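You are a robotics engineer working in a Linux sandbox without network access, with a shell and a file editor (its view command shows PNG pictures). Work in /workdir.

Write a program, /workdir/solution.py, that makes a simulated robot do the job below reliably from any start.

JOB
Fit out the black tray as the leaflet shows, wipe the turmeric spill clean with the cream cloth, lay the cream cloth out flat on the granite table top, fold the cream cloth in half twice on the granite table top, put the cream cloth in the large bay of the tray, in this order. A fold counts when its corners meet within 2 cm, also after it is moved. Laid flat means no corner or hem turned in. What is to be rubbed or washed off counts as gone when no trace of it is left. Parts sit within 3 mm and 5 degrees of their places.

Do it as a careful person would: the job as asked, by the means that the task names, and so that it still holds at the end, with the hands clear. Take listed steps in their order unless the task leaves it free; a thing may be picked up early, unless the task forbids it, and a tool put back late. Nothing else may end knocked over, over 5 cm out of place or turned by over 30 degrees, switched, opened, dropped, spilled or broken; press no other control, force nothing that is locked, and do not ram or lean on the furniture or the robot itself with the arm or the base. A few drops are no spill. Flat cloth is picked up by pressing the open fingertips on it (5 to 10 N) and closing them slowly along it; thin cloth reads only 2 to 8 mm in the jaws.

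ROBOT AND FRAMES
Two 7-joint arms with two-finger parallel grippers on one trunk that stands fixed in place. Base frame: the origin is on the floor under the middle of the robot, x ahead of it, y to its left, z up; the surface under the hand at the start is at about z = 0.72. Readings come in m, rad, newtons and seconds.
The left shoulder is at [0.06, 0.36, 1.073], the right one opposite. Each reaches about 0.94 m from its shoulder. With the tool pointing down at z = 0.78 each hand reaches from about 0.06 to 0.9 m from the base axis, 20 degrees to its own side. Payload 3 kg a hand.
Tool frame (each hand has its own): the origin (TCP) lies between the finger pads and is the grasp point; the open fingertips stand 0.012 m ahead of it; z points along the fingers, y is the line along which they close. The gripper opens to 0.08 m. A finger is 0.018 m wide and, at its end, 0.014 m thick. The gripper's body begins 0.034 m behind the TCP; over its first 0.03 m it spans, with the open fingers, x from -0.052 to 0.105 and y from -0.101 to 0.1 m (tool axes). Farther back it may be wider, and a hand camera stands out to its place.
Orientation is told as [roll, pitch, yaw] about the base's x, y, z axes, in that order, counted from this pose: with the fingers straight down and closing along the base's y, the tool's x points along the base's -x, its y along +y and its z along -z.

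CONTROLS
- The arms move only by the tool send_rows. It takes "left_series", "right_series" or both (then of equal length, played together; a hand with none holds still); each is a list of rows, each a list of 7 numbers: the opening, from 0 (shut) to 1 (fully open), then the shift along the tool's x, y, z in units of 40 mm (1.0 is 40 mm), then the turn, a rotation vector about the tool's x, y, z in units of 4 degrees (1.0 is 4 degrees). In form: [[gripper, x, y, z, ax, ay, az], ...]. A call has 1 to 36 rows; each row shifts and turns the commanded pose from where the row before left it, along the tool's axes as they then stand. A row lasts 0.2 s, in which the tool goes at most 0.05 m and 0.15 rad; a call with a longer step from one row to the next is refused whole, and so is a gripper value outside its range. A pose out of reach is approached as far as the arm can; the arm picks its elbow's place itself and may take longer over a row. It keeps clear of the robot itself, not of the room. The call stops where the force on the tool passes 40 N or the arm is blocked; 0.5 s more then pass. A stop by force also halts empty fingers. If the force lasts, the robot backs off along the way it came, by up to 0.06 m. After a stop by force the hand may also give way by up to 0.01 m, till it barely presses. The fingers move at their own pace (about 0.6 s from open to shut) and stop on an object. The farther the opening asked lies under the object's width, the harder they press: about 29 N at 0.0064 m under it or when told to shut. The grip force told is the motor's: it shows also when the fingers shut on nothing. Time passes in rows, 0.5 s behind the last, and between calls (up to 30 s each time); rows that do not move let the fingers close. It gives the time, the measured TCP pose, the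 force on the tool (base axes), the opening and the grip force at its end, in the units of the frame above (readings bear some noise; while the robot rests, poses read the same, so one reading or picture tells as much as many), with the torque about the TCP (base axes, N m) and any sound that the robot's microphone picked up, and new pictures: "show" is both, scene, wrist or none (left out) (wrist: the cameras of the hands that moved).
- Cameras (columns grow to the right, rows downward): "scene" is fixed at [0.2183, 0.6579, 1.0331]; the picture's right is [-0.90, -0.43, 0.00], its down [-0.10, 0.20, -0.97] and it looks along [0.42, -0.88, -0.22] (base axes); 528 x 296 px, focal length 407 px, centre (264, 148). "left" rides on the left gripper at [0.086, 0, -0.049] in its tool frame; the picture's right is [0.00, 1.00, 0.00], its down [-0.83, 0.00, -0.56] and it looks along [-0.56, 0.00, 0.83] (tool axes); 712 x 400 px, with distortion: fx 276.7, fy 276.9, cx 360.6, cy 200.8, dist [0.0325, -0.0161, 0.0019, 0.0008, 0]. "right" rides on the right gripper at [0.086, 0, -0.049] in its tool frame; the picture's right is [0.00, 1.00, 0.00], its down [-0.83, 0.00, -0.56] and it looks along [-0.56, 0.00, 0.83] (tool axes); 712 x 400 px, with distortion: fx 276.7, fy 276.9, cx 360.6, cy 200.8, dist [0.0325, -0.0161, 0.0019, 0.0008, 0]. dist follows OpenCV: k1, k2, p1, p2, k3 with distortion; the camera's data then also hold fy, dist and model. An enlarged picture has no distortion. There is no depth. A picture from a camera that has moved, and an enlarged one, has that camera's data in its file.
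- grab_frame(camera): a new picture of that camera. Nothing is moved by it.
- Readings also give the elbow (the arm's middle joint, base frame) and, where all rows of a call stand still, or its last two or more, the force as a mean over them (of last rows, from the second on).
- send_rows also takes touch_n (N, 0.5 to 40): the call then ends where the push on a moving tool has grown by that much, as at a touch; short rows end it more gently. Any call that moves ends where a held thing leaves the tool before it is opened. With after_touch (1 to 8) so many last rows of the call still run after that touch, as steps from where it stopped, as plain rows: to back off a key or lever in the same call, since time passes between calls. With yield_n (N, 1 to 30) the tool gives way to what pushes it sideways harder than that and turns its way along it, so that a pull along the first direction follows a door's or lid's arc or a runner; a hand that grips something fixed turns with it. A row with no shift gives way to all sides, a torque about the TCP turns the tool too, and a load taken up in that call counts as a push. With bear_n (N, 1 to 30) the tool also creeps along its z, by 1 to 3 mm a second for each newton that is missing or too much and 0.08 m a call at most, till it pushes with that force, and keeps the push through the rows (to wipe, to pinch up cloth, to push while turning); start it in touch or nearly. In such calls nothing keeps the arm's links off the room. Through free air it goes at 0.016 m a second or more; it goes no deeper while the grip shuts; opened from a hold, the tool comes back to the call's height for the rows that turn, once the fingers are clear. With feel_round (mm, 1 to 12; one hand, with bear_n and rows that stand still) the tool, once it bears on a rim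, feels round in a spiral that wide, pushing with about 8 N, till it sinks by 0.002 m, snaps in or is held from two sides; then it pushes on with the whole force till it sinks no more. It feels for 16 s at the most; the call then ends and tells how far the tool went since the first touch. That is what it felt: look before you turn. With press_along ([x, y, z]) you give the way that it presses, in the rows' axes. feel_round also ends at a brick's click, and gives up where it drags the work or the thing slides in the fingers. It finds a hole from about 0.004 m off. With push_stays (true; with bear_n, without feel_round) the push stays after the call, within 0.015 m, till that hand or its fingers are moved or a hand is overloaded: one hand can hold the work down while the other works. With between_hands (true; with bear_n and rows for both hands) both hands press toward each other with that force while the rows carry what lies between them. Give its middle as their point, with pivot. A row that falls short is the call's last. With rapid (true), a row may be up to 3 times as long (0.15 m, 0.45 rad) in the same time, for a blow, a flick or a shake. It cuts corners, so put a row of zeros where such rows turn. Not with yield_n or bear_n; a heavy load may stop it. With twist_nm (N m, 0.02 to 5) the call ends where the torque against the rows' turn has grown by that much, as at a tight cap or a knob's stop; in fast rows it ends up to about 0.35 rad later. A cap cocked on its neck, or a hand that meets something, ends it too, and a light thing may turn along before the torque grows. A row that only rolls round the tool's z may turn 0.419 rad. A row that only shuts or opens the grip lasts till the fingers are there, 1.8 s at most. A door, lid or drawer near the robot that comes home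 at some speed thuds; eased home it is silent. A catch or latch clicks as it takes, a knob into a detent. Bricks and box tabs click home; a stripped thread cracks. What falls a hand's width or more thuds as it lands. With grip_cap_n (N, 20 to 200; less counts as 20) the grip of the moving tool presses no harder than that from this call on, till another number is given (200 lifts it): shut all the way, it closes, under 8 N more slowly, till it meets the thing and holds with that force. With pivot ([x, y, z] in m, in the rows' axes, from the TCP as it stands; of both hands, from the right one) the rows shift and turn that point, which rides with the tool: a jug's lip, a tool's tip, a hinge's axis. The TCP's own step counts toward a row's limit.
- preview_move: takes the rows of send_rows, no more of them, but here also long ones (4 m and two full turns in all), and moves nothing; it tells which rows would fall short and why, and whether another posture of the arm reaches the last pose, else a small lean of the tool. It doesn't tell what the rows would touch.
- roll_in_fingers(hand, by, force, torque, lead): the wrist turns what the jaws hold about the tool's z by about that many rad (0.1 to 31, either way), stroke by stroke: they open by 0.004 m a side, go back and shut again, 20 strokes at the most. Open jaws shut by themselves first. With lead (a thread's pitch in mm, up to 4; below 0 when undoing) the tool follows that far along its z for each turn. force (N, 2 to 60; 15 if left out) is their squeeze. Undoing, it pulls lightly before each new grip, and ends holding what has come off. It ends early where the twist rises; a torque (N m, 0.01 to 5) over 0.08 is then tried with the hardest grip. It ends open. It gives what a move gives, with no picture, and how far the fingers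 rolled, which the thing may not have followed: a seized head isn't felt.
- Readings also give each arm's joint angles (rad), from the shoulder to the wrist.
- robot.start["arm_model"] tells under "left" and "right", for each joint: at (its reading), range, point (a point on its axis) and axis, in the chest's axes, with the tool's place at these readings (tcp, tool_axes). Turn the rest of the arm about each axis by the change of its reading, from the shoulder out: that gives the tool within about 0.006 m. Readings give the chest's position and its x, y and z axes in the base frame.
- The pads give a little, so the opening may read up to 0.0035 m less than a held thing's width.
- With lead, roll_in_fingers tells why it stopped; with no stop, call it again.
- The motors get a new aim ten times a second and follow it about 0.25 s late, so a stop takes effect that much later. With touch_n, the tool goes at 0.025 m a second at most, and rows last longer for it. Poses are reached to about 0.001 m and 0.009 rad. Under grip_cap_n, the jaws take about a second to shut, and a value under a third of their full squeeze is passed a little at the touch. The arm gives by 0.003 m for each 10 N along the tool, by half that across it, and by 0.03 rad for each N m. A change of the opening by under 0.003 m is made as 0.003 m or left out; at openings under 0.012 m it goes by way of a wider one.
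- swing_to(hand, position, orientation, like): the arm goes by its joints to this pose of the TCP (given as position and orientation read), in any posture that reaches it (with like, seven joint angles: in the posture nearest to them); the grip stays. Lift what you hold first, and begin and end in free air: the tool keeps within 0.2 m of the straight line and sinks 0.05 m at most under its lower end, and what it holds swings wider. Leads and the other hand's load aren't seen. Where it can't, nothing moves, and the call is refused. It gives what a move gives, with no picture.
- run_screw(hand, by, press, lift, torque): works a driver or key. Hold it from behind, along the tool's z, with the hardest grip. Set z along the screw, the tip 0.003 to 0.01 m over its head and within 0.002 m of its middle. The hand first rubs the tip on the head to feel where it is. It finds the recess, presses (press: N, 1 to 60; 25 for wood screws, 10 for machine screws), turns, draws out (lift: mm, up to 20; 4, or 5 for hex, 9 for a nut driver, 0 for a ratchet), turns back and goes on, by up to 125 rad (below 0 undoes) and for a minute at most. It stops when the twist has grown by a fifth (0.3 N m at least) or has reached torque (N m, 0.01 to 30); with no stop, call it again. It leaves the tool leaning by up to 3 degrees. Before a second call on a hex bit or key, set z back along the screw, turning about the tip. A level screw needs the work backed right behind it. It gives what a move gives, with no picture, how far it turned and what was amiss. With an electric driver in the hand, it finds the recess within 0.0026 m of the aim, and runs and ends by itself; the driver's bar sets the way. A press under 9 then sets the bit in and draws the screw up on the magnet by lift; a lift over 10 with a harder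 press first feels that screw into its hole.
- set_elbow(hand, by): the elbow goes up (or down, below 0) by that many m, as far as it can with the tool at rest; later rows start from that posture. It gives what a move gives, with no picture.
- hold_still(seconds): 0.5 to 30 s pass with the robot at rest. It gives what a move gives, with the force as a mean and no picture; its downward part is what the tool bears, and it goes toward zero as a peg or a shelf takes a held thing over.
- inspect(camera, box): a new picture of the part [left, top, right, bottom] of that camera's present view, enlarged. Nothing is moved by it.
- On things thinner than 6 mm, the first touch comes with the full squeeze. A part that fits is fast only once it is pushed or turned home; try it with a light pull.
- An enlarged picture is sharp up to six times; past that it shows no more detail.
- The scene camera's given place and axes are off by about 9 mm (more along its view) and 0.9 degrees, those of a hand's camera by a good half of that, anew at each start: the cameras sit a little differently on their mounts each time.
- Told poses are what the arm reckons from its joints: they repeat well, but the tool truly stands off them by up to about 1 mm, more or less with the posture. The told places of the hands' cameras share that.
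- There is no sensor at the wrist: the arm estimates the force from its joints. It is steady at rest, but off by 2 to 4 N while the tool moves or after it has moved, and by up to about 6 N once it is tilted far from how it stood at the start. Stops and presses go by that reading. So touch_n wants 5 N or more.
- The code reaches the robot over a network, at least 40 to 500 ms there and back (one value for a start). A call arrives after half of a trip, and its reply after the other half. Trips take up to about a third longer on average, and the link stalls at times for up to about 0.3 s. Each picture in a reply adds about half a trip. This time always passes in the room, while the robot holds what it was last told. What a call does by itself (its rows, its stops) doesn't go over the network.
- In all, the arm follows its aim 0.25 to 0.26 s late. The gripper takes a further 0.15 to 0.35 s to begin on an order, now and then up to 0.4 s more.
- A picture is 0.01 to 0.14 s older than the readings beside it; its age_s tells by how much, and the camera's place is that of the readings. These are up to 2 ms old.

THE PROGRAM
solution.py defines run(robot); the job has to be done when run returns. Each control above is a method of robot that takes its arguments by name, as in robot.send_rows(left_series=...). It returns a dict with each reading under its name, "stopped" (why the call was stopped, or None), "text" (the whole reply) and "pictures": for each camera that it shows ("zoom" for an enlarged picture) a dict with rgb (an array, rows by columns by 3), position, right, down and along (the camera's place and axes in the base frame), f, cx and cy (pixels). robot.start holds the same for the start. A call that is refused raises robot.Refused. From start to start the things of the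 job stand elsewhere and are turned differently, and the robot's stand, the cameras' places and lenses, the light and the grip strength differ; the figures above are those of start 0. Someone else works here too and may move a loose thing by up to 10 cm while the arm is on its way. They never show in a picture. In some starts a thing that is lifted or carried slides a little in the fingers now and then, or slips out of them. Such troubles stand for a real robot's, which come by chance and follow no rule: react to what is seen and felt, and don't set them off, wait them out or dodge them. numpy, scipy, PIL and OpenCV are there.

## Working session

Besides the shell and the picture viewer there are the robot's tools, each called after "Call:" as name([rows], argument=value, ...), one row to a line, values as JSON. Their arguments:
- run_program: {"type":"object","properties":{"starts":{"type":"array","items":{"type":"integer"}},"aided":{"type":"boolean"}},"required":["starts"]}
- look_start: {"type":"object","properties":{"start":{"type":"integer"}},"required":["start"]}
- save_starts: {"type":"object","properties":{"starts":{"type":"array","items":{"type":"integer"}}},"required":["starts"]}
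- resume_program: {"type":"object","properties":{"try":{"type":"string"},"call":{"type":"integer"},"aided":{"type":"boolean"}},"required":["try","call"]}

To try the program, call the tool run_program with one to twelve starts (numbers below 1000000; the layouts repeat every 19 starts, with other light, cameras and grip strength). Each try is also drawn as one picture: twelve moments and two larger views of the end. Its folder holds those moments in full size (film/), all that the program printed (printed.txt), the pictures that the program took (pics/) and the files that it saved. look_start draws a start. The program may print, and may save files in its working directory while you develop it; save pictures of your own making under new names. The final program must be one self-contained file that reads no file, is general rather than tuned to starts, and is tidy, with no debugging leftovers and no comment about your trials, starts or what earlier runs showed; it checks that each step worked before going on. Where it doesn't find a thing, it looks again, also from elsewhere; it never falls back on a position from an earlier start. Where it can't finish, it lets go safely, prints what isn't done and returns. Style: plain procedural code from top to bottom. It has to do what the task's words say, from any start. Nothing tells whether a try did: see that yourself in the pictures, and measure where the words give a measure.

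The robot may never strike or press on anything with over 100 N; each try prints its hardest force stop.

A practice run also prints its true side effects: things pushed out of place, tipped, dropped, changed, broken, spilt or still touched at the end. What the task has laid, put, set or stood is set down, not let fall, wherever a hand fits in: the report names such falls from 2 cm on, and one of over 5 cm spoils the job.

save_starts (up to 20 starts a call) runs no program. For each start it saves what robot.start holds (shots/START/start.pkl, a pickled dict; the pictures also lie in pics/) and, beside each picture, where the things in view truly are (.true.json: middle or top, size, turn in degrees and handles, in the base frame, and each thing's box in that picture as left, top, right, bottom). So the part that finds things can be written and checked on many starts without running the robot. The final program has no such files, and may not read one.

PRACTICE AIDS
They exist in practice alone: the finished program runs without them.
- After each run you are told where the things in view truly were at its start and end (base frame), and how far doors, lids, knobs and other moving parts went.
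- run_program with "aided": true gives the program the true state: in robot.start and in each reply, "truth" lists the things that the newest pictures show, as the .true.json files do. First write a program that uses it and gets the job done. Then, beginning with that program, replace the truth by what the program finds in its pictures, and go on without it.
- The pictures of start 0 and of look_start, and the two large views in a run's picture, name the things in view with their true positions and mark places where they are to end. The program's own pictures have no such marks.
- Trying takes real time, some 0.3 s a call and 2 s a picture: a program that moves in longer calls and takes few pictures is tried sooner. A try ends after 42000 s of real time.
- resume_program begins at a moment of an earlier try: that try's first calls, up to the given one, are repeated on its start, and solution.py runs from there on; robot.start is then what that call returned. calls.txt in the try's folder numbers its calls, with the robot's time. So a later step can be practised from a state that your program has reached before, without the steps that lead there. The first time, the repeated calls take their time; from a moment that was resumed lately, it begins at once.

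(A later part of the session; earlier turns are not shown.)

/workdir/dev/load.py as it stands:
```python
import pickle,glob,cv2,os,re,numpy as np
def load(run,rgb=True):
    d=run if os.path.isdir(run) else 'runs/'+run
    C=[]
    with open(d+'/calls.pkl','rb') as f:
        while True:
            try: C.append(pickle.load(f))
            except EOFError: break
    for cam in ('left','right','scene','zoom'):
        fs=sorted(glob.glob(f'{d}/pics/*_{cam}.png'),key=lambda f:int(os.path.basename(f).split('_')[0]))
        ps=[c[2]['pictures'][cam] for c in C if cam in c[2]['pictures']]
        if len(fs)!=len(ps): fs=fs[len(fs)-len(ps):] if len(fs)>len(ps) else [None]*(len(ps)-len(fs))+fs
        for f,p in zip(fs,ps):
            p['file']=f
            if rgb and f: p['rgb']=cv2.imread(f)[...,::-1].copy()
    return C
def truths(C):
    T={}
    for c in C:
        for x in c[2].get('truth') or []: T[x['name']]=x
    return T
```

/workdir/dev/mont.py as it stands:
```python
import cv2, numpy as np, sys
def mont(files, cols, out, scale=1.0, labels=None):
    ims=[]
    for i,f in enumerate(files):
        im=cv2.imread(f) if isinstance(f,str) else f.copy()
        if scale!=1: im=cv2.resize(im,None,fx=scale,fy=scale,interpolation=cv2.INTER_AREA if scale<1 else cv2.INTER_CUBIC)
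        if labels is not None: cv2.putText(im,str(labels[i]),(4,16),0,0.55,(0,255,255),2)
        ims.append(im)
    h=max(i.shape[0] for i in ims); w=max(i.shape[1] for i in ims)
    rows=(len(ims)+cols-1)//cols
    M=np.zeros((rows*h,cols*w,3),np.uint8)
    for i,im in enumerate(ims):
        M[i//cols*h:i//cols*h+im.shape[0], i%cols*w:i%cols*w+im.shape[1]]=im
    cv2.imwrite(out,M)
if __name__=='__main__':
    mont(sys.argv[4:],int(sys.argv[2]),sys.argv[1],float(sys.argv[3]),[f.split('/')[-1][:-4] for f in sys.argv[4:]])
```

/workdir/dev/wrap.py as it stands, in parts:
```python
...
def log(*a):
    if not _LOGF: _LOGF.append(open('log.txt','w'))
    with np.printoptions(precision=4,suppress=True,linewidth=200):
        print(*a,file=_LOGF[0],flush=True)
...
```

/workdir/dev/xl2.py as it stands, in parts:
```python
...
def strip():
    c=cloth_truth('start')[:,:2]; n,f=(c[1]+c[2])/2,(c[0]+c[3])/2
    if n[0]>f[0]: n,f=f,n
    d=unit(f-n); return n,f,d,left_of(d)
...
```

```bash
cd /workdir; cat src/60_fold.py src/90_run.py
```

```text
# ---------------------------------------------------------------- folding

CLAMP_ROLL = 1.1
STRIP = np.array([0.138, 0.36])         # the cloth folded once, across and along the red band
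STACK = np.array([0.141, 0.18])         # and folded twice
STACK_HOLD = -0.022                     # it is held this far from its middle, toward its corners


def is_folded(cloth, size, slack, open_corners, spread):
    """Whether a folded cloth's sides are as long as they should be, and its corners meet."""
    corners = corners_of(cloth, folded_yaw(cloth))
    sides = np.linalg.norm(corners - np.roll(corners, -1, axis=0), axis=1)
    log("size", np.round(1000 * (sides - np.tile(size, 2))))
    return ((abs(sides - np.tile(size, 2)) < np.tile(slack, 2)).all()
            and all(corner_spread(corners, index) < spread for index in open_corners))


def fold_once(cloth):
    """Carry the far corners over onto the near ones and stroke them down."""
    far_left, left, right, far_right = corners_of(cloth, 0)
    spots, ahead = corner_spots(far_left, far_right, 0.02, -0.016, 0.042), left_of(unit(far_right - far_left))
    if not come_down(cloth, spots, HOVER):
        return False
    # The outer fingers come down just off the hem, so that none of it sticks out of the pleats.
    for hand, (xy, axes, width) in spots.items():
        spots[hand] = xy + spot_hem(hand, xy + 0.016 * ahead, ahead) * ahead, axes, width
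        log("hem", hand, spots[hand][0] - xy)
    if not pinch_up(cloth, spots):
        return False
    span = SHEET[0] - 0.044
    rising = ((0.1, 0.053, 0), (0.3, 0.09, -0.05), (0.62, 0.097, -0.12))
    falling = ((0.52, 0.071, -0.24), (1, 0.032, -0.3))
    for arc in (rising, falling):
        if arc is falling:
            left, right = spot_corner("left", left, (-1, 1)), spot_corner("right", right, (-1, -1))
            log("near", left, right)
        start, start_way, _ = bar_now()
        hem, way = (left + right) / 2, heading(left - right) - np.pi / 2
        # The left corner springs farther out of the jaws than the right one.
        end, end_way = hem + spin(way)[:2, :2] @ (0.038, -0.002), way - 0.013
        if not bar([(start + share * (end - start), TABLE + height,
                     start_way + share * (end_way - start_way), span, lean)
                    for share, height, lean in arc], speed=0.12, settle=1):
            lay_down()
            return False
    set_jaws(HANDS, JAW, rows=1)
    bar([(end - 0.01 * direction(way), HOVER, way, span, -0.15)], speed=0.1)
    peek("rel1")
    state["cloth"] = hem + STRIP[0] / 2 * direction(way)
    for hand, corner in zip(HANDS, (left, right)):
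        beyond = (corner - spot_corner(hand, corner, (-1, SIDE[hand]))) @ direction(way)
        log("beyond", hand, round(1000 * beyond))
        if beyond > 0.018:              # later the upper layer would hide that
            return False
    state["grip"].update(left=0.0, right=0.0)
    stroke = ([(0.08, HOVER)] + [(0.08, STROKE)] * 3
              + [(-0.012, STROKE), (-0.02, STROKE + 0.01), (-0.02, HOVER)])
    bar([(hem + inside * direction(way), z, way, SHEET[0] - 0.03, 0) for inside, z in stroke], speed=0.08)
    peek("s"); dump_state("fold1")
    return True


def edge_pose(xy, height, roll):
    """The left hand with its fingertips over a point and its wrist tipped to the left."""
    return tips_at(at(xy, TABLE + height), tipped(tool(), OUTWARD, roll))


def clamp_pose(spot, width):
    """The left hand at the table's edge; as its jaws shut, the lower finger rises beside the edge."""
    position, axes = edge_pose(spot, 0.003, CLAMP_ROLL)
    sunk = np.sin(CLAMP_ROLL) - 0.34
    return position - width * (axes[:, 1] / 2 + sunk * UP), axes, width


def clamp_spot():
    """Where along the table's edge the left hand can come in from outside."""
    y = find_table_edge() + 0.005
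    for x in np.arange(0.52, 0.39, -0.01):
        if reachable("left", *clamp_pose((x, y + 0.075), JAW)[:2]):
            break
    return np.array([x, y])


def reach_edge(cloth, spot, width, **other_hand):
    """Bring the open jaws round the cloth where it sticks out over the table's edge."""
    position, axes, state["grip"]["left"] = clamp_pose(spot, width)
    outside = position + at(0.055 * OUTWARD, 0)
    return (travel({"left": (at(outside, TABLE + 0.1), axes), **other_hand})
            and cloth_in_place(cloth, "left") and move("left", outside, axes)
            and move("left", position, axes, speed=0.08, settle=1))


def clamp(spot, width):
    """Shut the jaws flat on all layers of the cloth."""
    play({"left": [clamp_pose(spot, width * max(0, 1 - row / 7)) for row in range(1, 11)]})
    log("WIDTH", opening("left"))
    return holds_cloth("left")


def leave_edge(spot, width):
    """Take the empty hand back out from under the cloth and up."""
    if pose("left")[0][2] < HOVER:
        position, axes, state["grip"]["left"] = clamp_pose(spot + 0.055 * OUTWARD, width)
        follow({"left": [(position, axes), (at(position, TABLE + 0.1), axes)]}, speed=0.08)


def withdraw(width):
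    """Open the jaws a little and draw them off the cloth backward."""
    set_jaws(["left"], width, rows=2)
    position, axes = pose("left")
    move("left", position - 0.04 * axes[:, 2], speed=0.08)


def fold_again(spread):
    """Slide one end of the strip over the table's edge, take it there and lay it on the other."""
    spot, inset, length = state["spot"], 0.063, None
    for _ in range(8):
        cloth = scan_cloth()
        if length is None and not is_folded(cloth, STRIP, (0.012, 0.017), (1, 2), spread):
            return False
        outer_crease, outer, inner, inner_crease = corners_of(cloth, folded_yaw(cloth))
        length = length or (np.linalg.norm(outer - inner) + SHEET[0]) / 2
        goal = spot + (-inset, 0.017 - length)
        turn = wrap(np.pi / 2 - heading(outer - inner))
        log("strip", inner - goal, turn, length)
        if np.abs(inner - goal).max() > 0.005 or abs(turn) > 0.035:
            shift_cloth(cloth, inner, goal, turn)
            continue
        start = np.array([outer[0] + inset, spot[1]])
        lookout = at(inner + (0.02, -0.15), TABLE + 0.2), tool(0, 0.4)
        if reach_edge(cloth, start, 0.06, right=lookout):
            # The right camera watches how far the closing jaws draw the strip in.
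            drawn = spot_hem("right", inner + (0.025, 0), -OUTWARD)
            if clamp(start, 0.06):
                drawn -= spot_hem("right", inner + (0.025, 0), -OUTWARD)
                break
        leave_edge(start, 0.06)
    else:
        return False
    log("drawn", drawn)
    park("right")
    # With the ends of the first crease on each other, the two pairs of corners share their middle.
    end = np.array([start[0] + inner_crease[0] - outer_crease[0], inner[1] + 0.027 + 2 * drawn])
    arc = [edge_pose(start + share * (end - start), height, roll)
           for share, height, roll in ((0.01, 0.022, 0.9), (0.06, 0.045, 0.5), (0.16, 0.062, 0),
                                       (0.32, 0.07, -0.45), (0.55, 0.07, -0.7), (0.85, 0.055, -0.7),
                                       (1, 0.031, -0.6))]
    follow({"left": arc}, speed=0.1)
    peek("arc")
    withdraw(0.025)
    state["cloth"] = inner + STACK / 2
    cloth = scan_cloth(); peek("fold2")
    return is_folded(cloth, STACK, (0.02, 0.02), (2,), 0.021)


def fold_cloth():
    """Lay the cloth out flat and fold it twice; a fold that went askew is shaken out again."""
    if "spot" not in state:
        state["spot"] = clamp_spot()
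    dump_state("edge")
    for spread in (0.017, 0.017, 0.018, 0.019, 0.02, 0.021):
        cloth = lay_flat()
        dump_state("flat")
        if fold_once(cloth) and fold_again(spread):
            return
    raise RuntimeError("the corners of the folded cloth would not meet")


# ---------------------------------------------------------------- stowing

def slide_tray(goal):
    """Take the tray by its left rim and slide it past the leaflet to a frame; gives a view of it."""
    handle, corners = np.array([0.0, 0.103, 0.024]), standing_box(TRAY_SIZE)
    for _ in range(4):
        unwind()
        tray = state["tray"]
        lane = min(tray[0][0], goal[0][0])
        frames = [tray, *[(at((lane, end[0][1]), TABLE), end[1]) for end in (tray, goal)], goal]
        route = [(placed(frame, handle), frame[1] @ tool()) for frame in frames]
        view = look_from("right", placed(tray, (-0.07, 0.07, 0.11)), tray[1] @ tool(0, 0.4))
        if tray_in_place(view):
            state["grip"]["right"] = 0.02
            move("right", route[0][0] + 0.025 * UP, route[0][1], speed=0.12, settle=1)
            if move("right", route[0][0], speed=0.03, touch_n=10):
                set_jaws(["right"], 0.0, rows=2, grip_cap_n=25)
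            log("WIDTH", opening("right"))
            if 0.001 < opening("right") < 0.008:
                follow({"right": route[1:]}, speed=0.09, settle=1)
                position, yaw = pose("right")[0], tool_yaw(pose("right")[1])
                state["tray"] = frame_on_table(position - spin(yaw) @ handle, yaw)
            let_go("right", 0.02)
        state["grip"]["right"] = JAW
        view = locate_tray(close=False)
        log("tray off", placed(state["tray"], PINS[0]) - placed(goal, PINS[0]))
        if abs(placed(state["tray"], corners) - placed(goal, corners)).max() < 0.02:
            return view
    raise RuntimeError("the tray could not be slid to its place")


def take_stack():
    """Slide the folded cloth till its open side sticks out over the table's edge; take it there."""
    spot, width = state["spot"], None
    for _ in range(10):
        cloth = scan_cloth()
        centre, turn = cloth["centre"], wrap(-np.pi / 2 - folded_yaw(cloth))
        x, y = ((cloth["outline"] - centre) @ spin(-turn)[:2, :2]).T
        sides = y[abs(x - STACK_HOLD) < 0.012]
        width = width or np.ptp(sides)
        goal = spot + (-STACK_HOLD, 0.024 - width - sides.min())
        log("stack", centre - goal, turn, width)
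        if abs(turn) > 0.3:
            clear = np.minimum(centre, spot - (0, 0.15))
            slide_cloth(cloth, [(centre, 0), (clear, turn / 2), (spot - (0, 0.13), turn)])
        elif np.abs((centre - goal) * (0.3, 1)).max() > 0.004 or abs(turn) > 0.08:
            slide_cloth(cloth, [(centre, 0), (goal, turn)])
        else:
            start = np.array([centre[0] + STACK_HOLD, spot[1]])
            dump_state("overhang")
            if reach_edge(cloth, start, JAW) and clamp(start, JAW):
                return start
            leave_edge(start, JAW)
    raise RuntimeError("the folded cloth could not be taken up")


def lay_in_bay(start):
    """Turn the held cloth over toward the tray, draw it in over the rim and set it down."""
    tray, lane = state["tray"], LARGE_BAY[0] + STACK_HOLD + 0.006
    rising = ((0.003, 0.025, 0.9), (0.017, 0.05, 0.5), (0.045, 0.075, 0), (0.09, 0.1, -0.3))
    falling = ((0.17, 0.1, -0.5), (0.09, 0.085, -0.7), (0.01, 0.058, -0.7), (-0.031, 0.035, -0.6))
    path = ([edge_pose(start - (0, y), height, roll) for y, height, roll in rising]
            + [edge_pose(placed(tray, (lane, y, 0)), height, roll) for y, height, roll in falling])
    peek("held")
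    follow({"left": path}, speed=0.1)
    log("WIDTH", opening("left")); peek("in")
    state["cloth"] = pose("left")[0][:2] + 0.04 * OUTWARD
    withdraw(0.028)


def bay_gap(points):
    """How far points on the table lie outside the large bay."""
    points = within(state["tray"], np.insert(points, 2, TABLE, axis=1)) - LARGE_BAY
    return (abs(points[:, :2]) - BAY_SIZE / 2).max(1)


def is_stowed(cloth):
    log("bay", bay_gap(cloth["outline"]).max())
    return (bay_gap(cloth["outline"]).max() < 0.008
            and is_folded(cloth, STACK, (0.024, 0.034), (1,), 0.021))


def draw_off_tray():
    """Pinch up a cloth that came to lie badly, and draw it to the left till it is off the tray."""
    for _ in range(5):
        cloth = scan_cloth()
        if bay_gap(cloth["outline"]).min() > 0.04:
            return
        points = to_world(MAP, np.argwhere(cloth["depth"] > 0.4 * cloth["depth"].max()))
        spot = points[np.argmax(20 * np.minimum(abs(bay_gap(points)), 0.042) - points[:, 1])]
        if pinch_up(cloth, {"left": (spot, tool(), 0.04)}, TABLE + TIP + 0.016):
            end = np.array([0.52, min(spot[1] + 0.42, state["spot"][1] - 0.12)])
            way = [at(spot, TABLE + 0.13), at(end - (0, 0.1), TABLE + 0.13), at(end, STROKE + 0.01)]
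            follow({"left": [(position, tool()) for position in way]}, speed=0.12)
            state["cloth"] = pose("left")[0][:2] - 0.06 * OUTWARD
            set_jaws(["left"], 0.05, rows=1)


def stow():
    """Only the left hand can take the folded cloth, and it does not reach the tray: so the tray
    is drawn near for that and then put back."""
    for last in (False, False, True):
        state["grip"]["right"] = JAW
        locate_tray(close=False)
        home = state["tray"]
        near = min(0.6, room()[0] - 0.19), min(0.0, state["cloth"][1] - 0.27)
        slide_tray(frame_on_table(near, 0.0))
        try:
            lay_in_bay(take_stack())
            stays = last or is_stowed(scan_cloth())
            if not stays:
                draw_off_tray()
        finally:
            locate_tray(close=False)
            view = slide_tray(home)
        if stays:
            break
        fold_cloth()
    state["parts"] = {name: seat_of(name) for name in PARTS}
    for name in ("tub", "scourer"):
        if not part_is_seated(name, view, 0.006):
            state["seated"].remove(name)
            fit_part(name)
    state["cloth"] = placed(state["tray"], LARGE_BAY)[:2]
    if not is_stowed(scan_cloth()):
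        raise RuntimeError("the cloth did not come to lie folded in the bay")


# ---------------------------------------------------------------- the job

def run(robot):
    state.clear()
    state.update(robot=robot, reading=robot.start, grip={hand: JAW for hand in HANDS},
                 mount={}, grey={}, tray=None, parts={}, seated=set(), fallen={})
    to_do = {"look round": calibrate, "fit out the tray": fit_out_tray, "wipe the spill": wipe_spill,
             "lay out and fold the cloth": fold_cloth, "put the cloth in the bay": stow}
    try:
        for name, step in list(to_do.items()):
            step()
            del to_do[name]
            dump_state(dict(fit_out_tray="fitted", wipe_spill="wiped", fold_cloth="fold2", stow="stowed").get(step.__name__, "begun"))
        print("The job is done.")
    except (RuntimeError, ValueError, robot.Refused) as trouble:
        log(_tb.format_exc())
        print(f"Stopped, because {trouble}. Not done: {'; '.join(to_do)}.")
        for hand in HANDS:
            if state["grip"][hand] == 0 and opening(hand) > 0.001:
                set_down(hand)
    park(*HANDS)
```

```bash
cd /workdir; cat src/40_see.py; cat dev/wrap.py; cat dev/build.sh; cat dev/lf.sh; cat dev/res2.py
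```

```text
# ---------------------------------------------------------------- seeing cloth, spill and edge

SHEET = np.array([0.354, 0.279])        # the cloth, laid out
CLOTH_TOP = TABLE + 0.003
MAP = make_grid((0.58, 0.05), (0.39, 0.81), 0.0015)
OUTWARD = np.array([0.0, 1.0])          # over the table's left edge, the only one with room
CORNER_SIGNS = np.array([[1, 1], [-1, 1], [-1, -1], [1, -1]])


def warmth(rgb):
    """Cream, red and turmeric are warm; the granite, its shadows and its glare are not."""
    return rgb[..., 0] - rgb[..., 2]


def is_warm(rgb):
    return warmth(rgb) > 0.07 + 0.04 * rgb[..., 2]


def cloth_cells(view):
    """Which cells of the map a view shows as cloth, which as its red band, and which at all."""
    bare = {**view, "rgb": np.where(leaflet_shade(view, 0.004)[..., None], np.float32(1), view["rgb"])}
    rgb, seen = top_view(bare, MAP, CLOTH_TOP)
    red = coloured(rgb, "red") & seen
    rgb = blur(rgb, 0.8)
    warm = seen & is_warm(rgb)
    sure = morph(red | warm & (rgb[..., 2] > 1.35) & (warmth(rgb) > 0.19), cv2.MORPH_OPEN, 1)
    return warm & morph(sure, cv2.MORPH_DILATE, 5), red, seen


def largest_sheet(cells):
    """The largest patch of cloth, with its black stripes filled in."""
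    patches = blobs(morph(morph(cells, cv2.MORPH_CLOSE, 10), cv2.MORPH_OPEN, 1), 2000)
    return ndimage.binary_fill_holes(patches[0]) if patches else None


def middle_of(cells):
    points = to_world(MAP, np.argwhere(cells))
    return (points.min(0) + points.max(0)) / 2


def note_cloth(views):
    mask = largest_sheet(np.any([cloth_cells(view)[0] for view in views], axis=0))
    state["cloth"] = None if mask is None else middle_of(mask)


def look_down_on(spot, height=0.32):
    """A picture from above a spot on the table, by the hand on that side."""
    hand = "left" if spot[1] > 0.0 else "right"
    position, axes = at(spot, TABLE + height), tool(0, 0.3)
    position[0] = np.clip(position[0], 0.4, state["leaflet"][0][0] - 0.06)
    while not reachable(hand, position, axes) and position[0] > 0.4:
        position[:2] += 0.01 * unit(shoulder(hand)[:2] - position[:2])
    unwind()
    state["grip"][hand] = JAW
    travel({hand: (position, axes)})
    return look(hand)


def scan_cloth():
    """The cloth's outline, from as many views above it as it takes to see all of it."""
    places = [(0.55, 0.25), (0.55, -0.15), (0.5, 0.55), (0.7, 0.3), (0.55, -0.45)]
    spot, mask = state["cloth"], None
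    found, red, seen = np.zeros((3, *MAP["shape"]), bool)
    for _ in range(5):
        news = cloth_cells(look_down_on(places.pop(0) if spot is None else spot))
        found, red, seen = [old | new & ~seen for old, new in zip((found, red, seen), news)]
        mask, spot = largest_sheet(found), None
        if mask is None:
            continue
        cuts = blobs(morph(mask, cv2.MORPH_DILATE, 3) & ~seen, 4)
        if not cuts:
            break
        spot = middle_of(cuts[0])
    if mask is None:
        raise RuntimeError("the cloth was not found")
    state["cloth"] = middle_of(mask)
    return describe_cloth(mask, red)


def describe_cloth(mask, red):
    contour = max(cv2.findContours(mask.astype(np.uint8), cv2.RETR_EXTERNAL,
                                   cv2.CHAIN_APPROX_NONE)[0], key=len)
    inside, outside = (cv2.distanceTransform(cells.astype(np.uint8), cv2.DIST_L2, 5)
                       for cells in (mask, ~mask))
    return {"outline": to_world(MAP, contour[:, 0, ::-1]), "depth": (inside - outside) * MAP["step"],
            "centre": to_world(MAP, np.argwhere(mask).mean(0)),
            "cover": mask.sum() * MAP["step"] ** 2 / SHEET.prod(),
            "red": to_world(MAP, np.argwhere(red & mask))}


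def depth_in(cloth, points):
    """How far points lie inside the cloth's outline."""
    cells = to_cells(MAP, np.reshape(points, (-1, 2)))
    return ndimage.map_coordinates(cloth["depth"], cells.T, order=1, mode="nearest")


def cloth_in_place(cloth, hand):
    """Whether a hand that hovers over the cloth still sees it where it was."""
    if np.linalg.norm(cloth["centre"] - state.pop("doubted", np.inf)) < 0.01:
        return True                     # a tall heap only seems to have moved from close by
    view = look(hand)
    found, _, seen = cloth_cells(view)
    distance = np.linalg.norm(grid_points(MAP) - view["position"][:2], axis=2)
    slant = distance / (view["position"][2] - TABLE)
    gone = ~morph(found | ~seen, cv2.MORPH_DILATE, 8) & (cloth["depth"] > 0.002 + 0.004 * slant)
    come = found & (cloth["depth"] < -0.01 - 0.025 * slant) & (cloth["depth"] > -0.11)
    log("unmoved", [int(np.sum(c & (slant < 2.2))) for c in (gone, come)])
    if np.sum((gone | come) & (slant < 2.2)) * MAP["step"] ** 2 > 0.0005:
        state["doubted"] = cloth["centre"]
    return "doubted" not in state


def outermost(points, way, band=0.002):
    """The middle of those points that reach farthest in a direction."""
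    reach = points @ unit(way)
    return points[reach > reach.max() - band].mean(0) + 0.002 * unit(way)


def corners_of(cloth, yaw):
    """The outline's four corners, anticlockwise from the one ahead and to the left of a yaw."""
    return np.array([outermost(cloth["outline"], way) for way in CORNER_SIGNS @ spin(yaw)[:2, :2].T])


def loose_end(cloth):
    """The outline's right end, leaving out the red band, which no corner is near."""
    outline = cloth["outline"]
    plain = np.linalg.norm(outline[:, None] - cloth["red"][::5], axis=2).min(1, initial=0.02)
    return outermost(outline[plain == plain.max()], -OUTWARD, 0.012)


def inward_at(cloth, tip):
    """The way into the cloth from a tip of its outline."""
    ways = circle(0.04)[:, :2]
    return unit(depth_in(cloth, tip + ways).clip(0) @ ways)


def spot_corner(hand, corner, way):
    """Where a hand's camera now shows a corner that lay about there and points that way."""
    points = to_world(MAP, np.argwhere(cloth_cells(look(hand))[0]))
    points = points[np.linalg.norm(points - corner, axis=1) < 0.045]
    return outermost(points, way) if len(points) > 50 else corner


def spot_hem(hand, point, way):
    """How far out beyond a point a hand's camera shows the hem that faces that way."""
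    points = point + grid_points(make_grid((0, 0), (0.03, 0.01), 0.0005)) @ [way, left_of(way)]
    warm = warmth(sample(look(hand), np.insert(points, 2, CLOTH_TOP, axis=2))[0]).mean(1)
    return 0.03 - 0.0005 * np.argmax(warm[::-1] > (warm[:20].mean() + 2 * warm[-1]) / 3)


def fit_sheet(cloth):
    """The yaw of the open sheet that best explains an outline, and where its corners would be."""
    best, most = None, -np.inf
    for yaw in np.radians(np.arange(0, 180, 1.5)):
        axes = spin(yaw)[:2, :2]
        outline, red = cloth["outline"][::2] @ axes, cloth["red"][::66] @ axes
        for signs in CORNER_SIGNS:
            centre = signs * (np.percentile(outline * signs, 97, axis=0) - SHEET / 2)
            outside = (abs(outline - centre) - SHEET / 2).max(1)
            score = (np.exp(-(outside / 0.012) ** 2).sum() - 3 * np.sum(outside > 0.025)
                     + np.sum(abs(red[:, 1] - centre[1]) < 0.035))
            if score > most:
                best, most = (yaw, (centre + CORNER_SIGNS * SHEET / 2) @ axes.T), score
    return best


def shortfall(cloth, corner):
    """How far the outline stays back from where a corner should be, and the way out to it."""
    ways = circle(1.0, count=120)[:, :2]
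    gaps = ways @ corner - (cloth["outline"] @ ways.T).max(0)
    return gaps.max(), ways[gaps.argmax()]


def bluntness(cloth, corner):
    """How far a corner falls short of the point where the hems beside it would meet."""
    first = np.linalg.norm(cloth["outline"] - corner, axis=1).argmin()
    outline = np.roll(cloth["outline"], -first, axis=0)
    normals, levels = [], []
    for half in np.array_split(outline, 2):
        hem = half[abs(np.linalg.norm(half - corner, axis=1) - 0.06) < 0.03]
        normals.append(np.linalg.svd(hem - hem.mean(0))[2][1])
        levels.append(normals[-1] @ hem.mean(0))
    return -depth_in(cloth, np.linalg.lstsq(np.array(normals), levels, rcond=None)[0])[0]


def folded_yaw(cloth):
    """The direction from a folded cloth's open side to the red band on its first crease."""
    angle = np.radians(cv2.minAreaRect(cloth["outline"].astype(np.float32))[2])
    to_red = cloth["red"].sum(0) - len(cloth["red"]) * cloth["centre"]
    return max(angle + np.arange(4) * np.pi / 2, key=lambda yaw: direction(yaw) @ to_red)


def corner_spread(corners, index):
    """Look closely at one corner of a folded cloth: how far does the top layer's corner lie
    inside the outermost ones? Only the top layer shows its dark hem along both sides."""
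    corner, step = corners[index], 0.0005
    ways = np.array([unit(corners[i] - corner) for i in (index - 1, index + 1)])
    points = corner + (np.moveaxis(np.indices((180, 180)), 0, -1) * step - 0.02) @ ways
    view = look_down_on(corner + (0.075, 0), 0.1)
    rgb = blur(sample(view, np.insert(points, 2, TABLE + 0.007, axis=2))[0], 0.8)
    cloth = morph(morph(is_warm(rgb), cv2.MORPH_OPEN, 2), cv2.MORPH_CLOSE, 6)
    cloth = ndimage.binary_fill_holes(cloth)
    if not cloth[:60, :60].any():
        return np.inf
    light = np.log(rgb.mean(2) + 0.05)
    level = np.median(light[cloth])
    light = ndimage.grey_closing(np.where(cloth, light.clip(level - 0.6), level), 11)
    across, along = np.indices((141, 141)) - 70
    kernels = []
    for slope in np.linspace(-0.3, 0.3, 7):
        depth = np.where((along > 12) & (along < 64), across - slope * along, -1)
        hem, inner = (depth > 2) & (depth < 10), (depth > 13) & (depth < 22)
        kernels.append(inner / inner.sum() - hem / hem.sum())
    score = np.minimum(*[np.max([cv2.filter2D(light, -1, kernel) for kernel in side], axis=0)
                         for side in (kernels, np.swapaxes(kernels, 1, 2))])[:110, :110]
    peaks = (score == ndimage.maximum_filter(score, 11)) & (score > 0.7 * score.max())
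    top = max(np.argwhere(peaks), key=sum, default=np.array(score.shape))
    near = np.argwhere(cloth[:top[0] + 30, :top[1] + 30])
    spread = np.linalg.norm(top - near.min(0, initial=180)) * step
    log("spread", index, top - near.min(0, initial=180), round(1000 * spread, 1), round(score[tuple(top - 1)], 2), round(score.max(), 2))
    return spread


def find_stain(view, spot, half, faintest):
    """The points of bare table round a spot that are tinted with turmeric."""
    cloth = morph(morph(cloth_cells(view)[0], cv2.MORPH_CLOSE, 10), cv2.MORPH_DILATE, 10)
    points = np.dstack([grid_points(MAP), np.full(MAP["shape"], TABLE)])
    tray = placed(state["tray"], standing_box(TRAY_SIZE * [1, 1, 2], 0.012))
    clear = view["clear"] & ~leaflet_shade(view, 0.015) & ~silhouette(view, tray)
    rgb, seen = sample({**view, "clear": clear}, points)
    bare = morph(seen, cv2.MORPH_ERODE, 3) & ~cloth & (abs(points[..., :2] - spot) < half).all(2)
    tint = blur(warmth(rgb) / np.maximum(rgb.mean(2), 1), 1.5)
    stained = bare & (tint > np.median(tint[bare]) + faintest)
    log("stain", stained.sum(), bare.sum(), np.percentile(tint[bare], [0, 1, 50, 99, 99.9, 100]))
    return points[morph(stained, cv2.MORPH_OPEN, 1)][:, :2]


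def find_table_edge():
    """The y of the table's left edge: only the top looks the same from two places."""
    grid = make_grid((0.47, 0.65), (0.08, 0.3), 0.001)
    edge, speckles = 0.6, []
    for x, back in ((0.45, 0.12), (0.51, 0.05), (0.47, 0.05), (0.51, 0.02), (0.46, 0.03)):
        travel({"left": (np.array([x, edge - back, TABLE + 0.17]), tool(0, 0.3))})
        rgb, seen = top_view(look("left"), grid)
        ripple = np.gradient(blur(np.log(rgb.mean(2) + 0.01), 1), axis=0)
        speckles.append(ripple.clip(-0.02, 0.02) * seen)
        if len(speckles) > 1:
            a, b = speckles[-2:]
            likeness = (a * b).sum(0) / np.sqrt((a * a).sum(0) * (b * b).sum(0) + 1e-12)
            best = np.percentile(likeness, 90)
            before, edge = edge, to_world(grid, (0, np.cumsum(likeness - 0.4 * best).argmax() + 1))[1]
            log("edge", edge, best)
            if len(speckles) > 2 and abs(edge - before) < 0.01 and best > 0.25:
                return edge
    raise RuntimeError("the table's edge was not found")


# ---- development wrapper ----
import pickle as _pk, time as _tm, traceback as _tb
_LOGF=[]; CAP=760
def log(*a):
    if not _LOGF: _LOGF.append(open('log.txt','w'))
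    with np.printoptions(precision=4,suppress=True,linewidth=200):
        print(*a,file=_LOGF[0],flush=True)
class _Spy:
    def __init__(s,robot):
        s._r=robot; s.start=robot.start; s.Refused=robot.Refused; s._f=open('calls.pkl','wb'); s.n=0; s.T={}; s.t0=_tm.time()
        s._keep('start',{},robot.start)
    def _keep(s,name,kw,r):
        d={k:v for k,v in r.items() if k!='pictures'}
        d['pictures']={c:{k:v for k,v in p.items() if k!='rgb'} for c,p in (r.get('pictures') or {}).items()}
        _pk.dump((name,kw,d),s._f); s._f.flush()
        for x in r.get('truth') or []: s.T[x['name']]=x
        if 'time' in r and name!='start':
            hs=[h for h in ('left','right') if h+'_series' in kw or kw.get('hand')==h]
            log('  #%d'%s.n,r['time'],name[:5],{k:v for k,v in kw.items() if 'series' not in k and k not in('position','orientation','like')} or '',*['%s %s %s F%s w%s'%(h[0].upper(),r[h+'_position'],r[h+'_orientation'],r[h+'_contact_force'],r[h+'_grip_width']) for h in hs],r['stopped'] or '',*[l for l in r['text'].split('\n') if not l.startswith(('time','left_','right_','chest','stopped')) and 'joints allow' not in l])
        elif name!='start': log('  #%d'%s.n,name,kw.get('camera',''),*[(x['own_corners'],x['lies_open']) for x in r.get('truth') or [] if 'cloth' in x['name']],*['SPILL' for x in r.get('truth') or [] if 'spill' in x['name']])
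    def __getattr__(s,name):
        f=getattr(s._r,name)
        def g(**kw):
            if state['reading'].get('time',0)-s.start.get('time',0)>CAP: raise SystemError('time cap')
            r=f(**kw); s.n+=1; s._keep(name,kw,r); return r
        return g
_run=run
def run(robot):
    spy=_Spy(robot)
    try: _run(spy)
    except Exception:
        log(_tb.format_exc()); print('EXC',_tb.format_exc().split('\n')[-2])
    finally: log('wall',_tm.time()-spy.t0)

def dump_state(tag=''):
    t=state['robot'].T.get('cream cloth')
    log('STAGE',tag,state['robot'].n,state['reading'].get('time'))
    if t: log('TRUTH',tag,t['own_corners'],t['lies_open'],t['top_z'])
    _pk.dump({k:v for k,v in state.items() if k not in ('robot','reading')},open('state_%s.pkl'%tag,'wb'))
def peek(tag):
    if state['robot'].T:
        state['robot'].grab_frame(camera='left'); t=state['robot'].T['cream cloth']; log('TRUTH',tag,t['own_corners'],t['lies_open'],t['top_z'])
def begin(robot):
    state.clear()
    state.update(robot=robot, reading=robot.start, grip={hand: JAW for hand in HANDS}, mount={}, grey={}, tray=None, parts={}, seated=set(), fallen={})
#!/bin/bash
# build.sh [extra files]: development build
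cd /workdir; cat src/*.py "$@" dev/wrap.py > solution.py; python3 -m py_compile solution.py; date
for d in runs/$1*; do echo -n "${d: -3}: "; awk '/STAGE flat/{exit} /^sheet/{s=$0; sub(/.*\] /,"",s); printf "%s | ", s}' $d/log.txt | sed 's/slide/s/g; s/stroke/K/g; s/miss/M/g; s/^0.5[0-9] 0 | 0.6[0-9] 0 K | 0.6[0-9] 0 K s/../' | cut -c1-110 | tr -d '\n'; grep '^flat' $d/log.txt | sed -n '4p' | sed 's/\[\[.*//'; done
# res2.py 'RUN:tag RUN:tag ...' CODEFILE : development build that starts from whichever dumped state matches the time
import sys,pickle,base64,subprocess,re
T={}
for item in sys.argv[1].split():
    r,tag=item.split(':'); d='runs/'+r.replace('_','_start')
    l=[x for x in open(d+'/log.txt') if x.startswith('STAGE '+tag+' ')][0].split()
    S=pickle.load(open(d+'/state_%s.pkl'%tag,'rb'))
    t=[x for x in open(d+'/log.txt') if x.startswith('TRUTH '+tag+' ')]
    if t:
        import numpy as np
        S['cloth']=np.array(eval(t[0][t[0].index('[['):t[0].index(']]')+2])).mean(0)[:2]
    T[float(l[3])]=(r,base64.b64encode(pickle.dumps(S)).decode()); print(d[5:],'call',l[2],'t',l[3])
open('/tmp/res.py','w').write('''

def run(robot):
    import base64,pickle
    begin(robot); state['reading']=robot.hold_still(seconds=0.5)
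    T=%r
    k=min(T,key=lambda t:abs(state['reading']['time']-1.0-t)); log('FROM',T[k][0],k,state['reading']['time']); NAME=T[k][0]
    state.update(pickle.loads(base64.b64decode(T[k][1])))
    for h in HANDS: state['grip'][h]=0.0 if state['reading'][h+'_finger_force']>5 else opening(h)
'''%T+''.join('    '+l for l in open(sys.argv[2])))
subprocess.run(['dev/build.sh','dev/cv.py','/tmp/res.py'])
```

```bash
cd /workdir; bash dev/lf.sh 128; cat dev/k.py; cat dev/hv.py; cat dev/dp.py; ls dev
```

```text
470: .. | 0.91 1 | 0.96 1 s | 0.97 1 s | flat [-37.  -8. -12.  -3.] [-1. -3.  7.  2.] 
471: .. | 0.86 1 | 0.87 1 s | 0.91 1 s s | 0.87 1 s s s | 0.85 2 | 0.85 2 s | 0.96 2 s s | 0.96 2 s s s | 0.87 3 | flat [-63.  -4. -37.  -3.] [-0. -2. 12. -1.] 
475: .. | 0.92 1 | 0.96 1 s | 0.96 1 s | flat [-37.  -8. -15.  -5.] [-2. -1.  5.  5.] 
477: .. | 0.91 1 | 0.96 1 s | 0.96 1 s | flat [-42.  -8. -10.  -5.] [ 0. -3.  9.  2.] 
482: .. | 0.92 1 | 0.95 1 s | flat [-36.  -9. -13.  -4.] [-1. -2.  8. -1.] 
491: .. | 0.89 1 | 0.96 1 s | 0.97 1 s | flat [-50.  -9. -23.  -3.] [-2. -4.  7. -2.] 
492: .. | 0.91 1 | 0.96 1 s | 0.97 1 s | flat [-36. -10. -17.  -4.] [-2. -0.  6.  1.] 
493: .. | 0.91 1 | 0.97 1 s | 0.97 1 s | flat [-39.  -9. -15.  -4.] [-1. -1.  8.  1.] 
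494: .. | 0.91 1 | 0.95 1 s | 0.95 1 s s | 0.95 1 s s s | 0.97 1 s s s | flat [-39.  -9. -12.  -5.] [ 0. -1.  7. -2.] 
495: .. | 0.87 1 | 0.96 1 s | 0.97 1 s | flat [-56. -11. -21.  -5.] [-0. -3. 15.  3.] 
497: .. | 0.93 1 | 0.98 1 s | 0.97 1 s | flat [-32.  -6. -14.  -4.] [ 2. -2.  6. -1.] 
498: .. | 0.84 1 | 0.97 1 s | 0.96 1 s | flat [-53.  -0. -54.  -4.] [-2. -3. -3.  1.] 
# k.py RUNGLOB : corner offsets (from c2, the bottom one) at each stage
import sys,re,glob,itertools,numpy as np
def cs(l): return np.array(eval(l[l.index('[['):l.index(']]')+2]))*1000
def gap(c): return round(max(np.linalg.norm(a-b) for a,b in itertools.combinations(c,2)))
def f(v): return ','.join('%d'%round(x) for x in v)
def rel(c): return ' '.join(f(c[i]-c[2]) for i in (3,0,1))+' =%d'%gap(c)
for d in sorted(glob.glob('runs/'+sys.argv[1]+'*')):
    o=[d.split('start')[1]]; n=0; w=''
    for l in open(d+'/log.txt'):
        if l.startswith('VAR'): o.append(l[4:].strip())
        if l.startswith('sheet'): n+=1
        if l.startswith('WIDTH'): w=l.split()[-1]
        if l.startswith('TRUTH flat'): o.append('flat(%d)'%n)
        if l.startswith('TRUTH fold1'):
            c=cs(l); o.append('f1 '+f(c[0]-c[1])+' '+f(c[3]-c[2]))
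        if l.startswith('drawn'): o.append('dr %.0f'%(1000*float(l.split()[1])))
        for t in ('fold2','held','in','rel ','stowed','patted'):
            if l.startswith('TRUTH '+t): o.append(t+(' w%.1f '%(1000*float(w)) if t in('held','in') else ' ')+rel(cs(l)))
        if l.startswith(('Runtime','System','Value','Key','Type','Index','Name')): o.append(l.strip()[:60])
    print(' | '.join(o))
# hv.py RUNGLOB 'steps expr' [px] [cols] : top views at chosen heap/sheet steps with the true corners
import sys,glob,pickle; sys.path.insert(0,'dev')
from load import *
from mont import mont
for f in sorted(glob.glob('src/*.py')): exec(open(f).read())
ims=[];L=[]; px=int(sys.argv[3]) if len(sys.argv)>3 else 90
want=list(eval(sys.argv[2]))
for r in sorted(glob.glob('runs/'+sys.argv[1])):
    C=load(r,rgb=False); st=sorted(glob.glob(r+'/state_*.pkl')) or sorted(glob.glob('runs/*_start%s/state_begun.pkl'%r.split('start')[1]))
    S=pickle.load(open(st[0],'rb')); A=[]; T=None
    for l in open(r+'/log.txt'):
        if l.startswith('FORCED'): A=[]
        if l.startswith('  #') and 'grab_frame' in l:
            n=int(l.split()[0][1:]); h=l.split()[2]; T=np.array(eval(l[l.index('[['):l.index(']]')+2])) if '[[' in l else None
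        if l.startswith(('sheet','heap')):
            v=np.array([float(x) for x in re.findall(r'-?\d+\.\d*',l)])
            A.append((n,h,v[:2] if l[0]=='s' else (v[:2]+v[2:4])/2,T,l[0]))
    for j in want:
        if j>len(A) or j<-len(A):
            if len(sys.argv)<5: ims.append(np.zeros((2*px+1,2*px+1,3),np.uint8)); L.append('')
            continue
        n,h,c,T,k=A[j-1 if j>0 else j]; p=C[n][2]['pictures'][h]; p['rgb']=cv2.imread(p['file'])[...,::-1].copy()
        g=make_grid(c,0.24,0.24/px/2); rgb,_=top_view(make_view(p,S['mount'][h],S['grey'][h]),g,TABLE+0.004)
        im=np.clip(rgb**0.8*105,0,255).astype(np.uint8)
        for q in ([] if T is None else T): cv2.circle(im,tuple(int(x) for x in to_cells(g,q)[::-1]),4,(0,0,255),-1)
        ims.append(cv2.resize(im[::-1,::-1,::-1].copy(),(2*px+1,2*px+1),interpolation=cv2.INTER_AREA)); L.append('%s %s%d'%(r[-3:],k,j) if px>70 or j==want[0] else k)
mont(ims,int(sys.argv[4]) if len(sys.argv)>4 else len(want),'view/a.png',1,L)
# drape pinch place (left hand) against the first fold
import re,glob,sys,numpy as np
def cs(l): return np.array(eval(l[l.index('[['):l.index(']]')+2]))*1000
R=[]
for g in sys.argv[1:]:
  for d in sorted(glob.glob('runs/'+g+'*')):
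    F=None; n=0
    for l in open(d+'/log.txt'):
        if 'grab_frame' in l and '[[' in l: c=cs(l)
        if 'send_' in l and ' R ' in l and ' L ' in l: P=[[np.array(eval(x)) for x in m] for m in re.findall(r'[LR] (\[[^]]*\]) (\[[^]]*\])',l)]
        if F is None and 'grip_cap_n\': 200' in l and ' R ' in l and ' L ' in l:
            n+=1; o=''
            for k,i in ((0,0),(1,1)):
                y=P[k][1][2]+(np.pi/2 if k==0 else -np.pi/2); u=np.array([np.cos(y),np.sin(y)]); v=np.array([-u[1],u[0]]); q=P[k][0][:2]*1000-c[i,:2]
                o+=' ahead%5.1f in%5.1f z%2d |'%(q@u,abs(q@v),c[i,2]-721)
        if F is None and l.startswith('WIDTH') and len(l.split())==3: w=l.split()[1]
        if l.startswith('TRUTH flat'): F=cs(l)
        if l.startswith('near'): cc=c[0]-P[0][0]*1000
        if l.startswith('TRUTH rel1'):
            a=cs(l); R.append(((a[0]-a[1])[0],d[-3:]+' n%d'%n+o+' w%s z0 %d %d c_z %d'%(w,F[0,2]-721,F[1,2]-721,cc[2]))); break
for e,s in sorted(R): print('%4d'%e,s)
after.py
all.py
build.sh
cal.py
cal004.pkl
cp.py
cv.py
dp.py
dr.py
drop.py
e1.py
e2.py
e3.py
ed.py
ends.py
exp.py
f.py
f1.py
f1c.py
f1p.py
f1r.py
f1s.py
f1v.py
ft.py
g.sh
gaps.py
geo.py
h.py
holds.py
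hv.py
jt.py
k.py
l.sh
lag.py
last.py
lf.sh
lg.sh
lib0.py
load.py
mkf1.py
mont.py
mv.py
pics.py
pk.py
pv.py
r.sh
rb.sh
res2.py
resume.py
rimv.py
s.sh
sc.py
seats.py
sh.py
sh2.py
slips.py
some.py
st.py
strips.pkl
sub.py
sv.py
sz.py
t.py
t.sh
t2.py
tab.py
tail.py
tidy.py
top.py
tr.py
tv.py
undef.py
v.sh
v11.sh
wrap.py
x1.py
x10.py
x11.py
x12.py
x2.py
x3.py
x4.py
x5.py
x6.py
x7.py
x8.py
x9.py
xl.py
xl2.py
xl3.py
y1.py
y10.py
y11.py
y12.py
y13.py
y14.py
y15.py
y16.py
y17.py
y18.py
y19.py
y2.py
y3.py
y4.py
y5.py
y6.py
y7.py
y8.py
y9.py
z1.py
```

```bash
cd /workdir; python3 dev/k.py 128; echo; python3 dev/k.py 129; for d in runs/128* runs/127* runs/126*; do grep -h '^TRUTH flat' $d/log.txt | head -1 | cut -c1-170; done | head -30; ls runs | cut -d_ -f1 | uniq -c | tail -40 | tr '\n' ' '
```

```text
470 | flat(6) | f1 -3,2,-9 -4,3,-11 | SystemError: stop
471 | SystemError: time cap
475 | flat(6) | f1 2,-4,-11 -4,-1,-10 | SystemError: stop
477 | flat(6) | f1 -1,0,-9 -12,1,-11 | SystemError: stop
482 | flat(5) | f1 0,1,-9 -8,0,-8 | SystemError: stop
491 | flat(6) | f1 -4,5,-9 -3,3,-11 | SystemError: stop
492 | flat(6) | f1 0,-2,-10 -5,0,-11 | SystemError: stop
493 | flat(6) | f1 -2,3,-11 -5,0,-9 | SystemError: stop
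494 | flat(8) | f1 -29,-13,-7 -8,-3,-21 | SystemError: stop
495 | flat(6) | f1 -3,-1,-10 -10,2,-10 | SystemError: stop
497 | flat(6) | f1 -1,0,8 3,3,14 | SystemError: stop
498 | flat(6) | f1 -5,0,8 3,1,13 | SystemError: stop

470 | SystemError: time cap
471 | flat(10) | f1 -7,-4,-9 0,1,-8 | dr 1 | fold2 -2,4,1 -6,0,-3 0,4,-1 =7 | fold2 -2,4,1 -6,0,-3 0,4,-1 =7 | held w4.5 5,1,9 -2,5,-2 3,-1,-1 =14 | in w4.2 6,-6,-8 -1,3,4 2,4,-1 =17 | stowed 6,-1,-1 -2,1,3 0,5,2 =9
475 | flat(5) | f1 -5,1,8 4,1,13 | dr 2 | fold2 0,1,1 2,-5,2 3,-2,9 =10 | fold2 0,1,1 2,-5,2 3,-2,9 =10 | held w4.7 1,-1,2 -3,3,2 4,-1,6 =9 | in w4.3 3,-12,-15 -4,-20,-12 0,-18,-18 =25 | stowed -1,1,-2 -3,-10,-3 4,-7,-5 =11
477 | flat(15) | f1 -5,-2,10 4,2,14 | dr 4 | fold2 1,2,2 -4,3,2 1,7,5 =9 | fold2 1,2,2 -4,3,2 1,7,5 =9 | SystemError: time cap | SystemError: time cap
482 | flat(6) | f1 0,-1,7 3,0,13 | dr 3 | fold2 -1,0,2 0,-3,2 0,1,4 =4 | fold2 -1,0,2 0,-3,2 0,1,4 =4 | held w4.8 -1,0,2 -3,-2,2 3,-1,7 =8 | in w4.5 -1,-6,-7 -5,-9,-10 3,-13,-15 =20 | stowed -2,1,-2 -3,-4,-3 3,-2,-5 =7
491 | flat(13) | f1 -10,-1,6 8,1,14 | dr 3 | fold2 4,0,2 -2,3,2 3,8,4 =9 | fold2 4,0,2 -2,3,2 3,8,4 =9 | held w4.5 1,-4,5 5,2,6 9,-4,10 =14 | in w4.2 -1,-2,-9 2,-8,-2 8,-6,-11 =15 | stowed 0,2,-1 4,-8,-2 12,-4,-3 =14
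492 | flat(8) | f1 -8,-1,11 6,-1,13 | dr 2 | fold2 2,-1,1 -5,-1,1 0,3,4 =7 | fold2 2,-1,1 -5,-1,1 0,3,4 =7 | held w4.6 -1,-4,5 0,4,7 5,0,10 =11 | in w4.3 0,-12,-14 0,-18,-4 6,-19,-12 =23 | stowed -2,1,-1 2,-14,-3 7,-11,-4 =16
493 | flat(9) | f1 -7,-1,8 7,-1,13 | dr 2 | fold2 5,0,1 -5,4,0 -1,8,3 =11 | fold2 5,0,1 -5,4,0 -1,8,3 =11 | held w4.4 -2,-5,4 6,6,3 10,1,8 =14 | in w4.2 -1,-5,-17 2,-10,-3 7,-10,-9 =18 | stowed -1,6,-1 6,-9,0 11,-6,-3 =17
494 | SystemError: time cap
495 | SystemError: time cap
497 | flat(7) | f1 -2,2,9 4,1,14 | dr 3 | fold2 0,1,2 -3,2,2 -1,9,4 =10 | fold2 0,1,2 -3,2,2 -1,9,4 =10 | held w4.7 0,-1,4 3,3,5 10,0,10 =14 | in w4.3 -1,-8,-12 2,-13,-3 8,-13,-12 =19 | stowed -1,1,-1 3,-10,-3 10,-7,-4 =14
498 | flat(11) | f1 -6,-1,-9 -1,-1,-11 | dr 2 | fold2 -1,4,1 0,2,-3 4,3,-1 =5 | fold2 -1,4,1 0,2,-3 4,3,-1 =5 | held w4.6 7,3,7 0,0,-3 2,-4,-1 =13 | in w4.3 8,-8,-7 3,10,8 1,10,-2 =24 | stowed 8,-2,-1 -1,7,4 0,9,2 =14
TRUTH flat [[0.421, -0.054, 0.721], [0.694, -0.054, 0.722], [0.693, 0.299, 0.721], [0.414, 0.295, 0.722]] 1.0 0.729
TRUTH flat [[0.42, -0.078, 0.721], [0.691, -0.076, 0.722], [0.686, 0.275, 0.721], [0.409, 0.268, 0.722]] 1.0 0.728
TRUTH flat [[0.449, -0.059, 0.721], [0.722, -0.058, 0.723], [0.715, 0.295, 0.721], [0.438, 0.287, 0.722]] 1.0 0.728
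TRUTH flat [[0.471, -0.098, 0.721], [0.741, -0.064, 0.722], [0.684, 0.286, 0.721], [0.409, 0.236, 0.722]] 0.99 0.732
TRUTH flat [[0.448, -0.061, 0.721], [0.718, -0.06, 0.722], [0.718, 0.292, 0.721], [0.439, 0.288, 0.722]] 1.0 0.729
TRUTH flat [[0.404, -0.081, 0.721], [0.675, -0.078, 0.722], [0.67, 0.276, 0.721], [0.392, 0.268, 0.722]] 1.0 0.728
TRUTH flat [[0.445, -0.077, 0.721], [0.717, -0.081, 0.722], [0.715, 0.274, 0.721], [0.438, 0.269, 0.722]] 1.0 0.727
TRUTH flat [[0.412, -0.083, 0.721], [0.686, -0.082, 0.722], [0.69, 0.271, 0.721], [0.41, 0.268, 0.722]] 1.0 0.729
TRUTH flat [[0.442, -0.08, 0.721], [0.714, -0.078, 0.722], [0.709, 0.272, 0.721], [0.432, 0.267, 0.722]] 0.99 0.729
TRUTH flat [[0.722, 0.282, 0.721], [0.447, 0.273, 0.722], [0.452, -0.074, 0.721], [0.732, -0.068, 0.722]] 1.0 0.731
TRUTH flat [[0.726, 0.278, 0.721], [0.451, 0.272, 0.722], [0.452, -0.076, 0.721], [0.731, -0.072, 0.722]] 0.99 0.732
TRUTH flat [[0.708, 0.299, 0.721], [0.43, 0.298, 0.721], [0.43, -0.056, 0.721], [0.709, -0.052, 0.722]] 1.0 0.727
TRUTH flat [[0.734, 0.276, 0.721], [0.454, 0.28, 0.721], [0.454, -0.076, 0.721], [0.733, -0.069, 0.722]] 1.0 0.729
      6 090      12 091       1 092      12 093      12 094       1 095       1 096       1 097       1 098      12 099       1 100       1 101       1 102       1 103       1 104       1 105       1 106       1 107       1 108       1 109       1 110       1 111       1 112       1 113       1 114       1 115       1 116       1 117       1 118       1 119       1 120       1 121       1 122       1 123       1 124       1 125       1 126       1 127      12 128      12 129 
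```

```bash
cd /workdir; cat > dev/who.py <<'E'
# who.py RUN... : which corner lies far left at 'flat', lies_open, top z; fold-1 offsets
import re,glob,sys,numpy as np
def cs(l): return np.array(eval(l[l.index('[['):l.index(']]')+2]))*1000
R=[]
for g in sys.argv[1:]:
  for d in sorted(glob.glob('runs/'+g+'*')):
    F=None; h=0
    try: L=list(open(d+'/log.txt'))
    except: continue
    for l in L:
        if l.startswith('sheet'): h=l.split(']')[-1].split()[1]
        if l.startswith('TRUTH flat'):
            F=cs(l); ex=l.split(']]')[1].strip(); m=F.mean(0); q=[int(np.argmax((F[:,:2]-m[:2])@w)) for w in ((1,1),(-1,1),(-1,-1),(1,-1))]
        if l.startswith('TRUTH fold1') and F is not None:
            a=cs(l); print(d[5:].replace('start',''),'h',h,q,ex,'L',np.round(a[q[0]]-a[q[1]]).astype(int),'R',np.round(a[q[3]]-a[q[2]]).astype(int)); F=None
E
python3 dev/who.py 09 10 11 12 | grep -v '\[0, 1, 2, 3\]' | head -70
```

```text
Traceback (most recent call last):
  File "/workdir/dev/who.py", line 11, in <module>
    if l.startswith('sheet'): h=l.split(']')[-1].split()[1]
                                ~~~~~~~~~~~~~~~~~~~~~~~~^^^
IndexError: list index out of range
```

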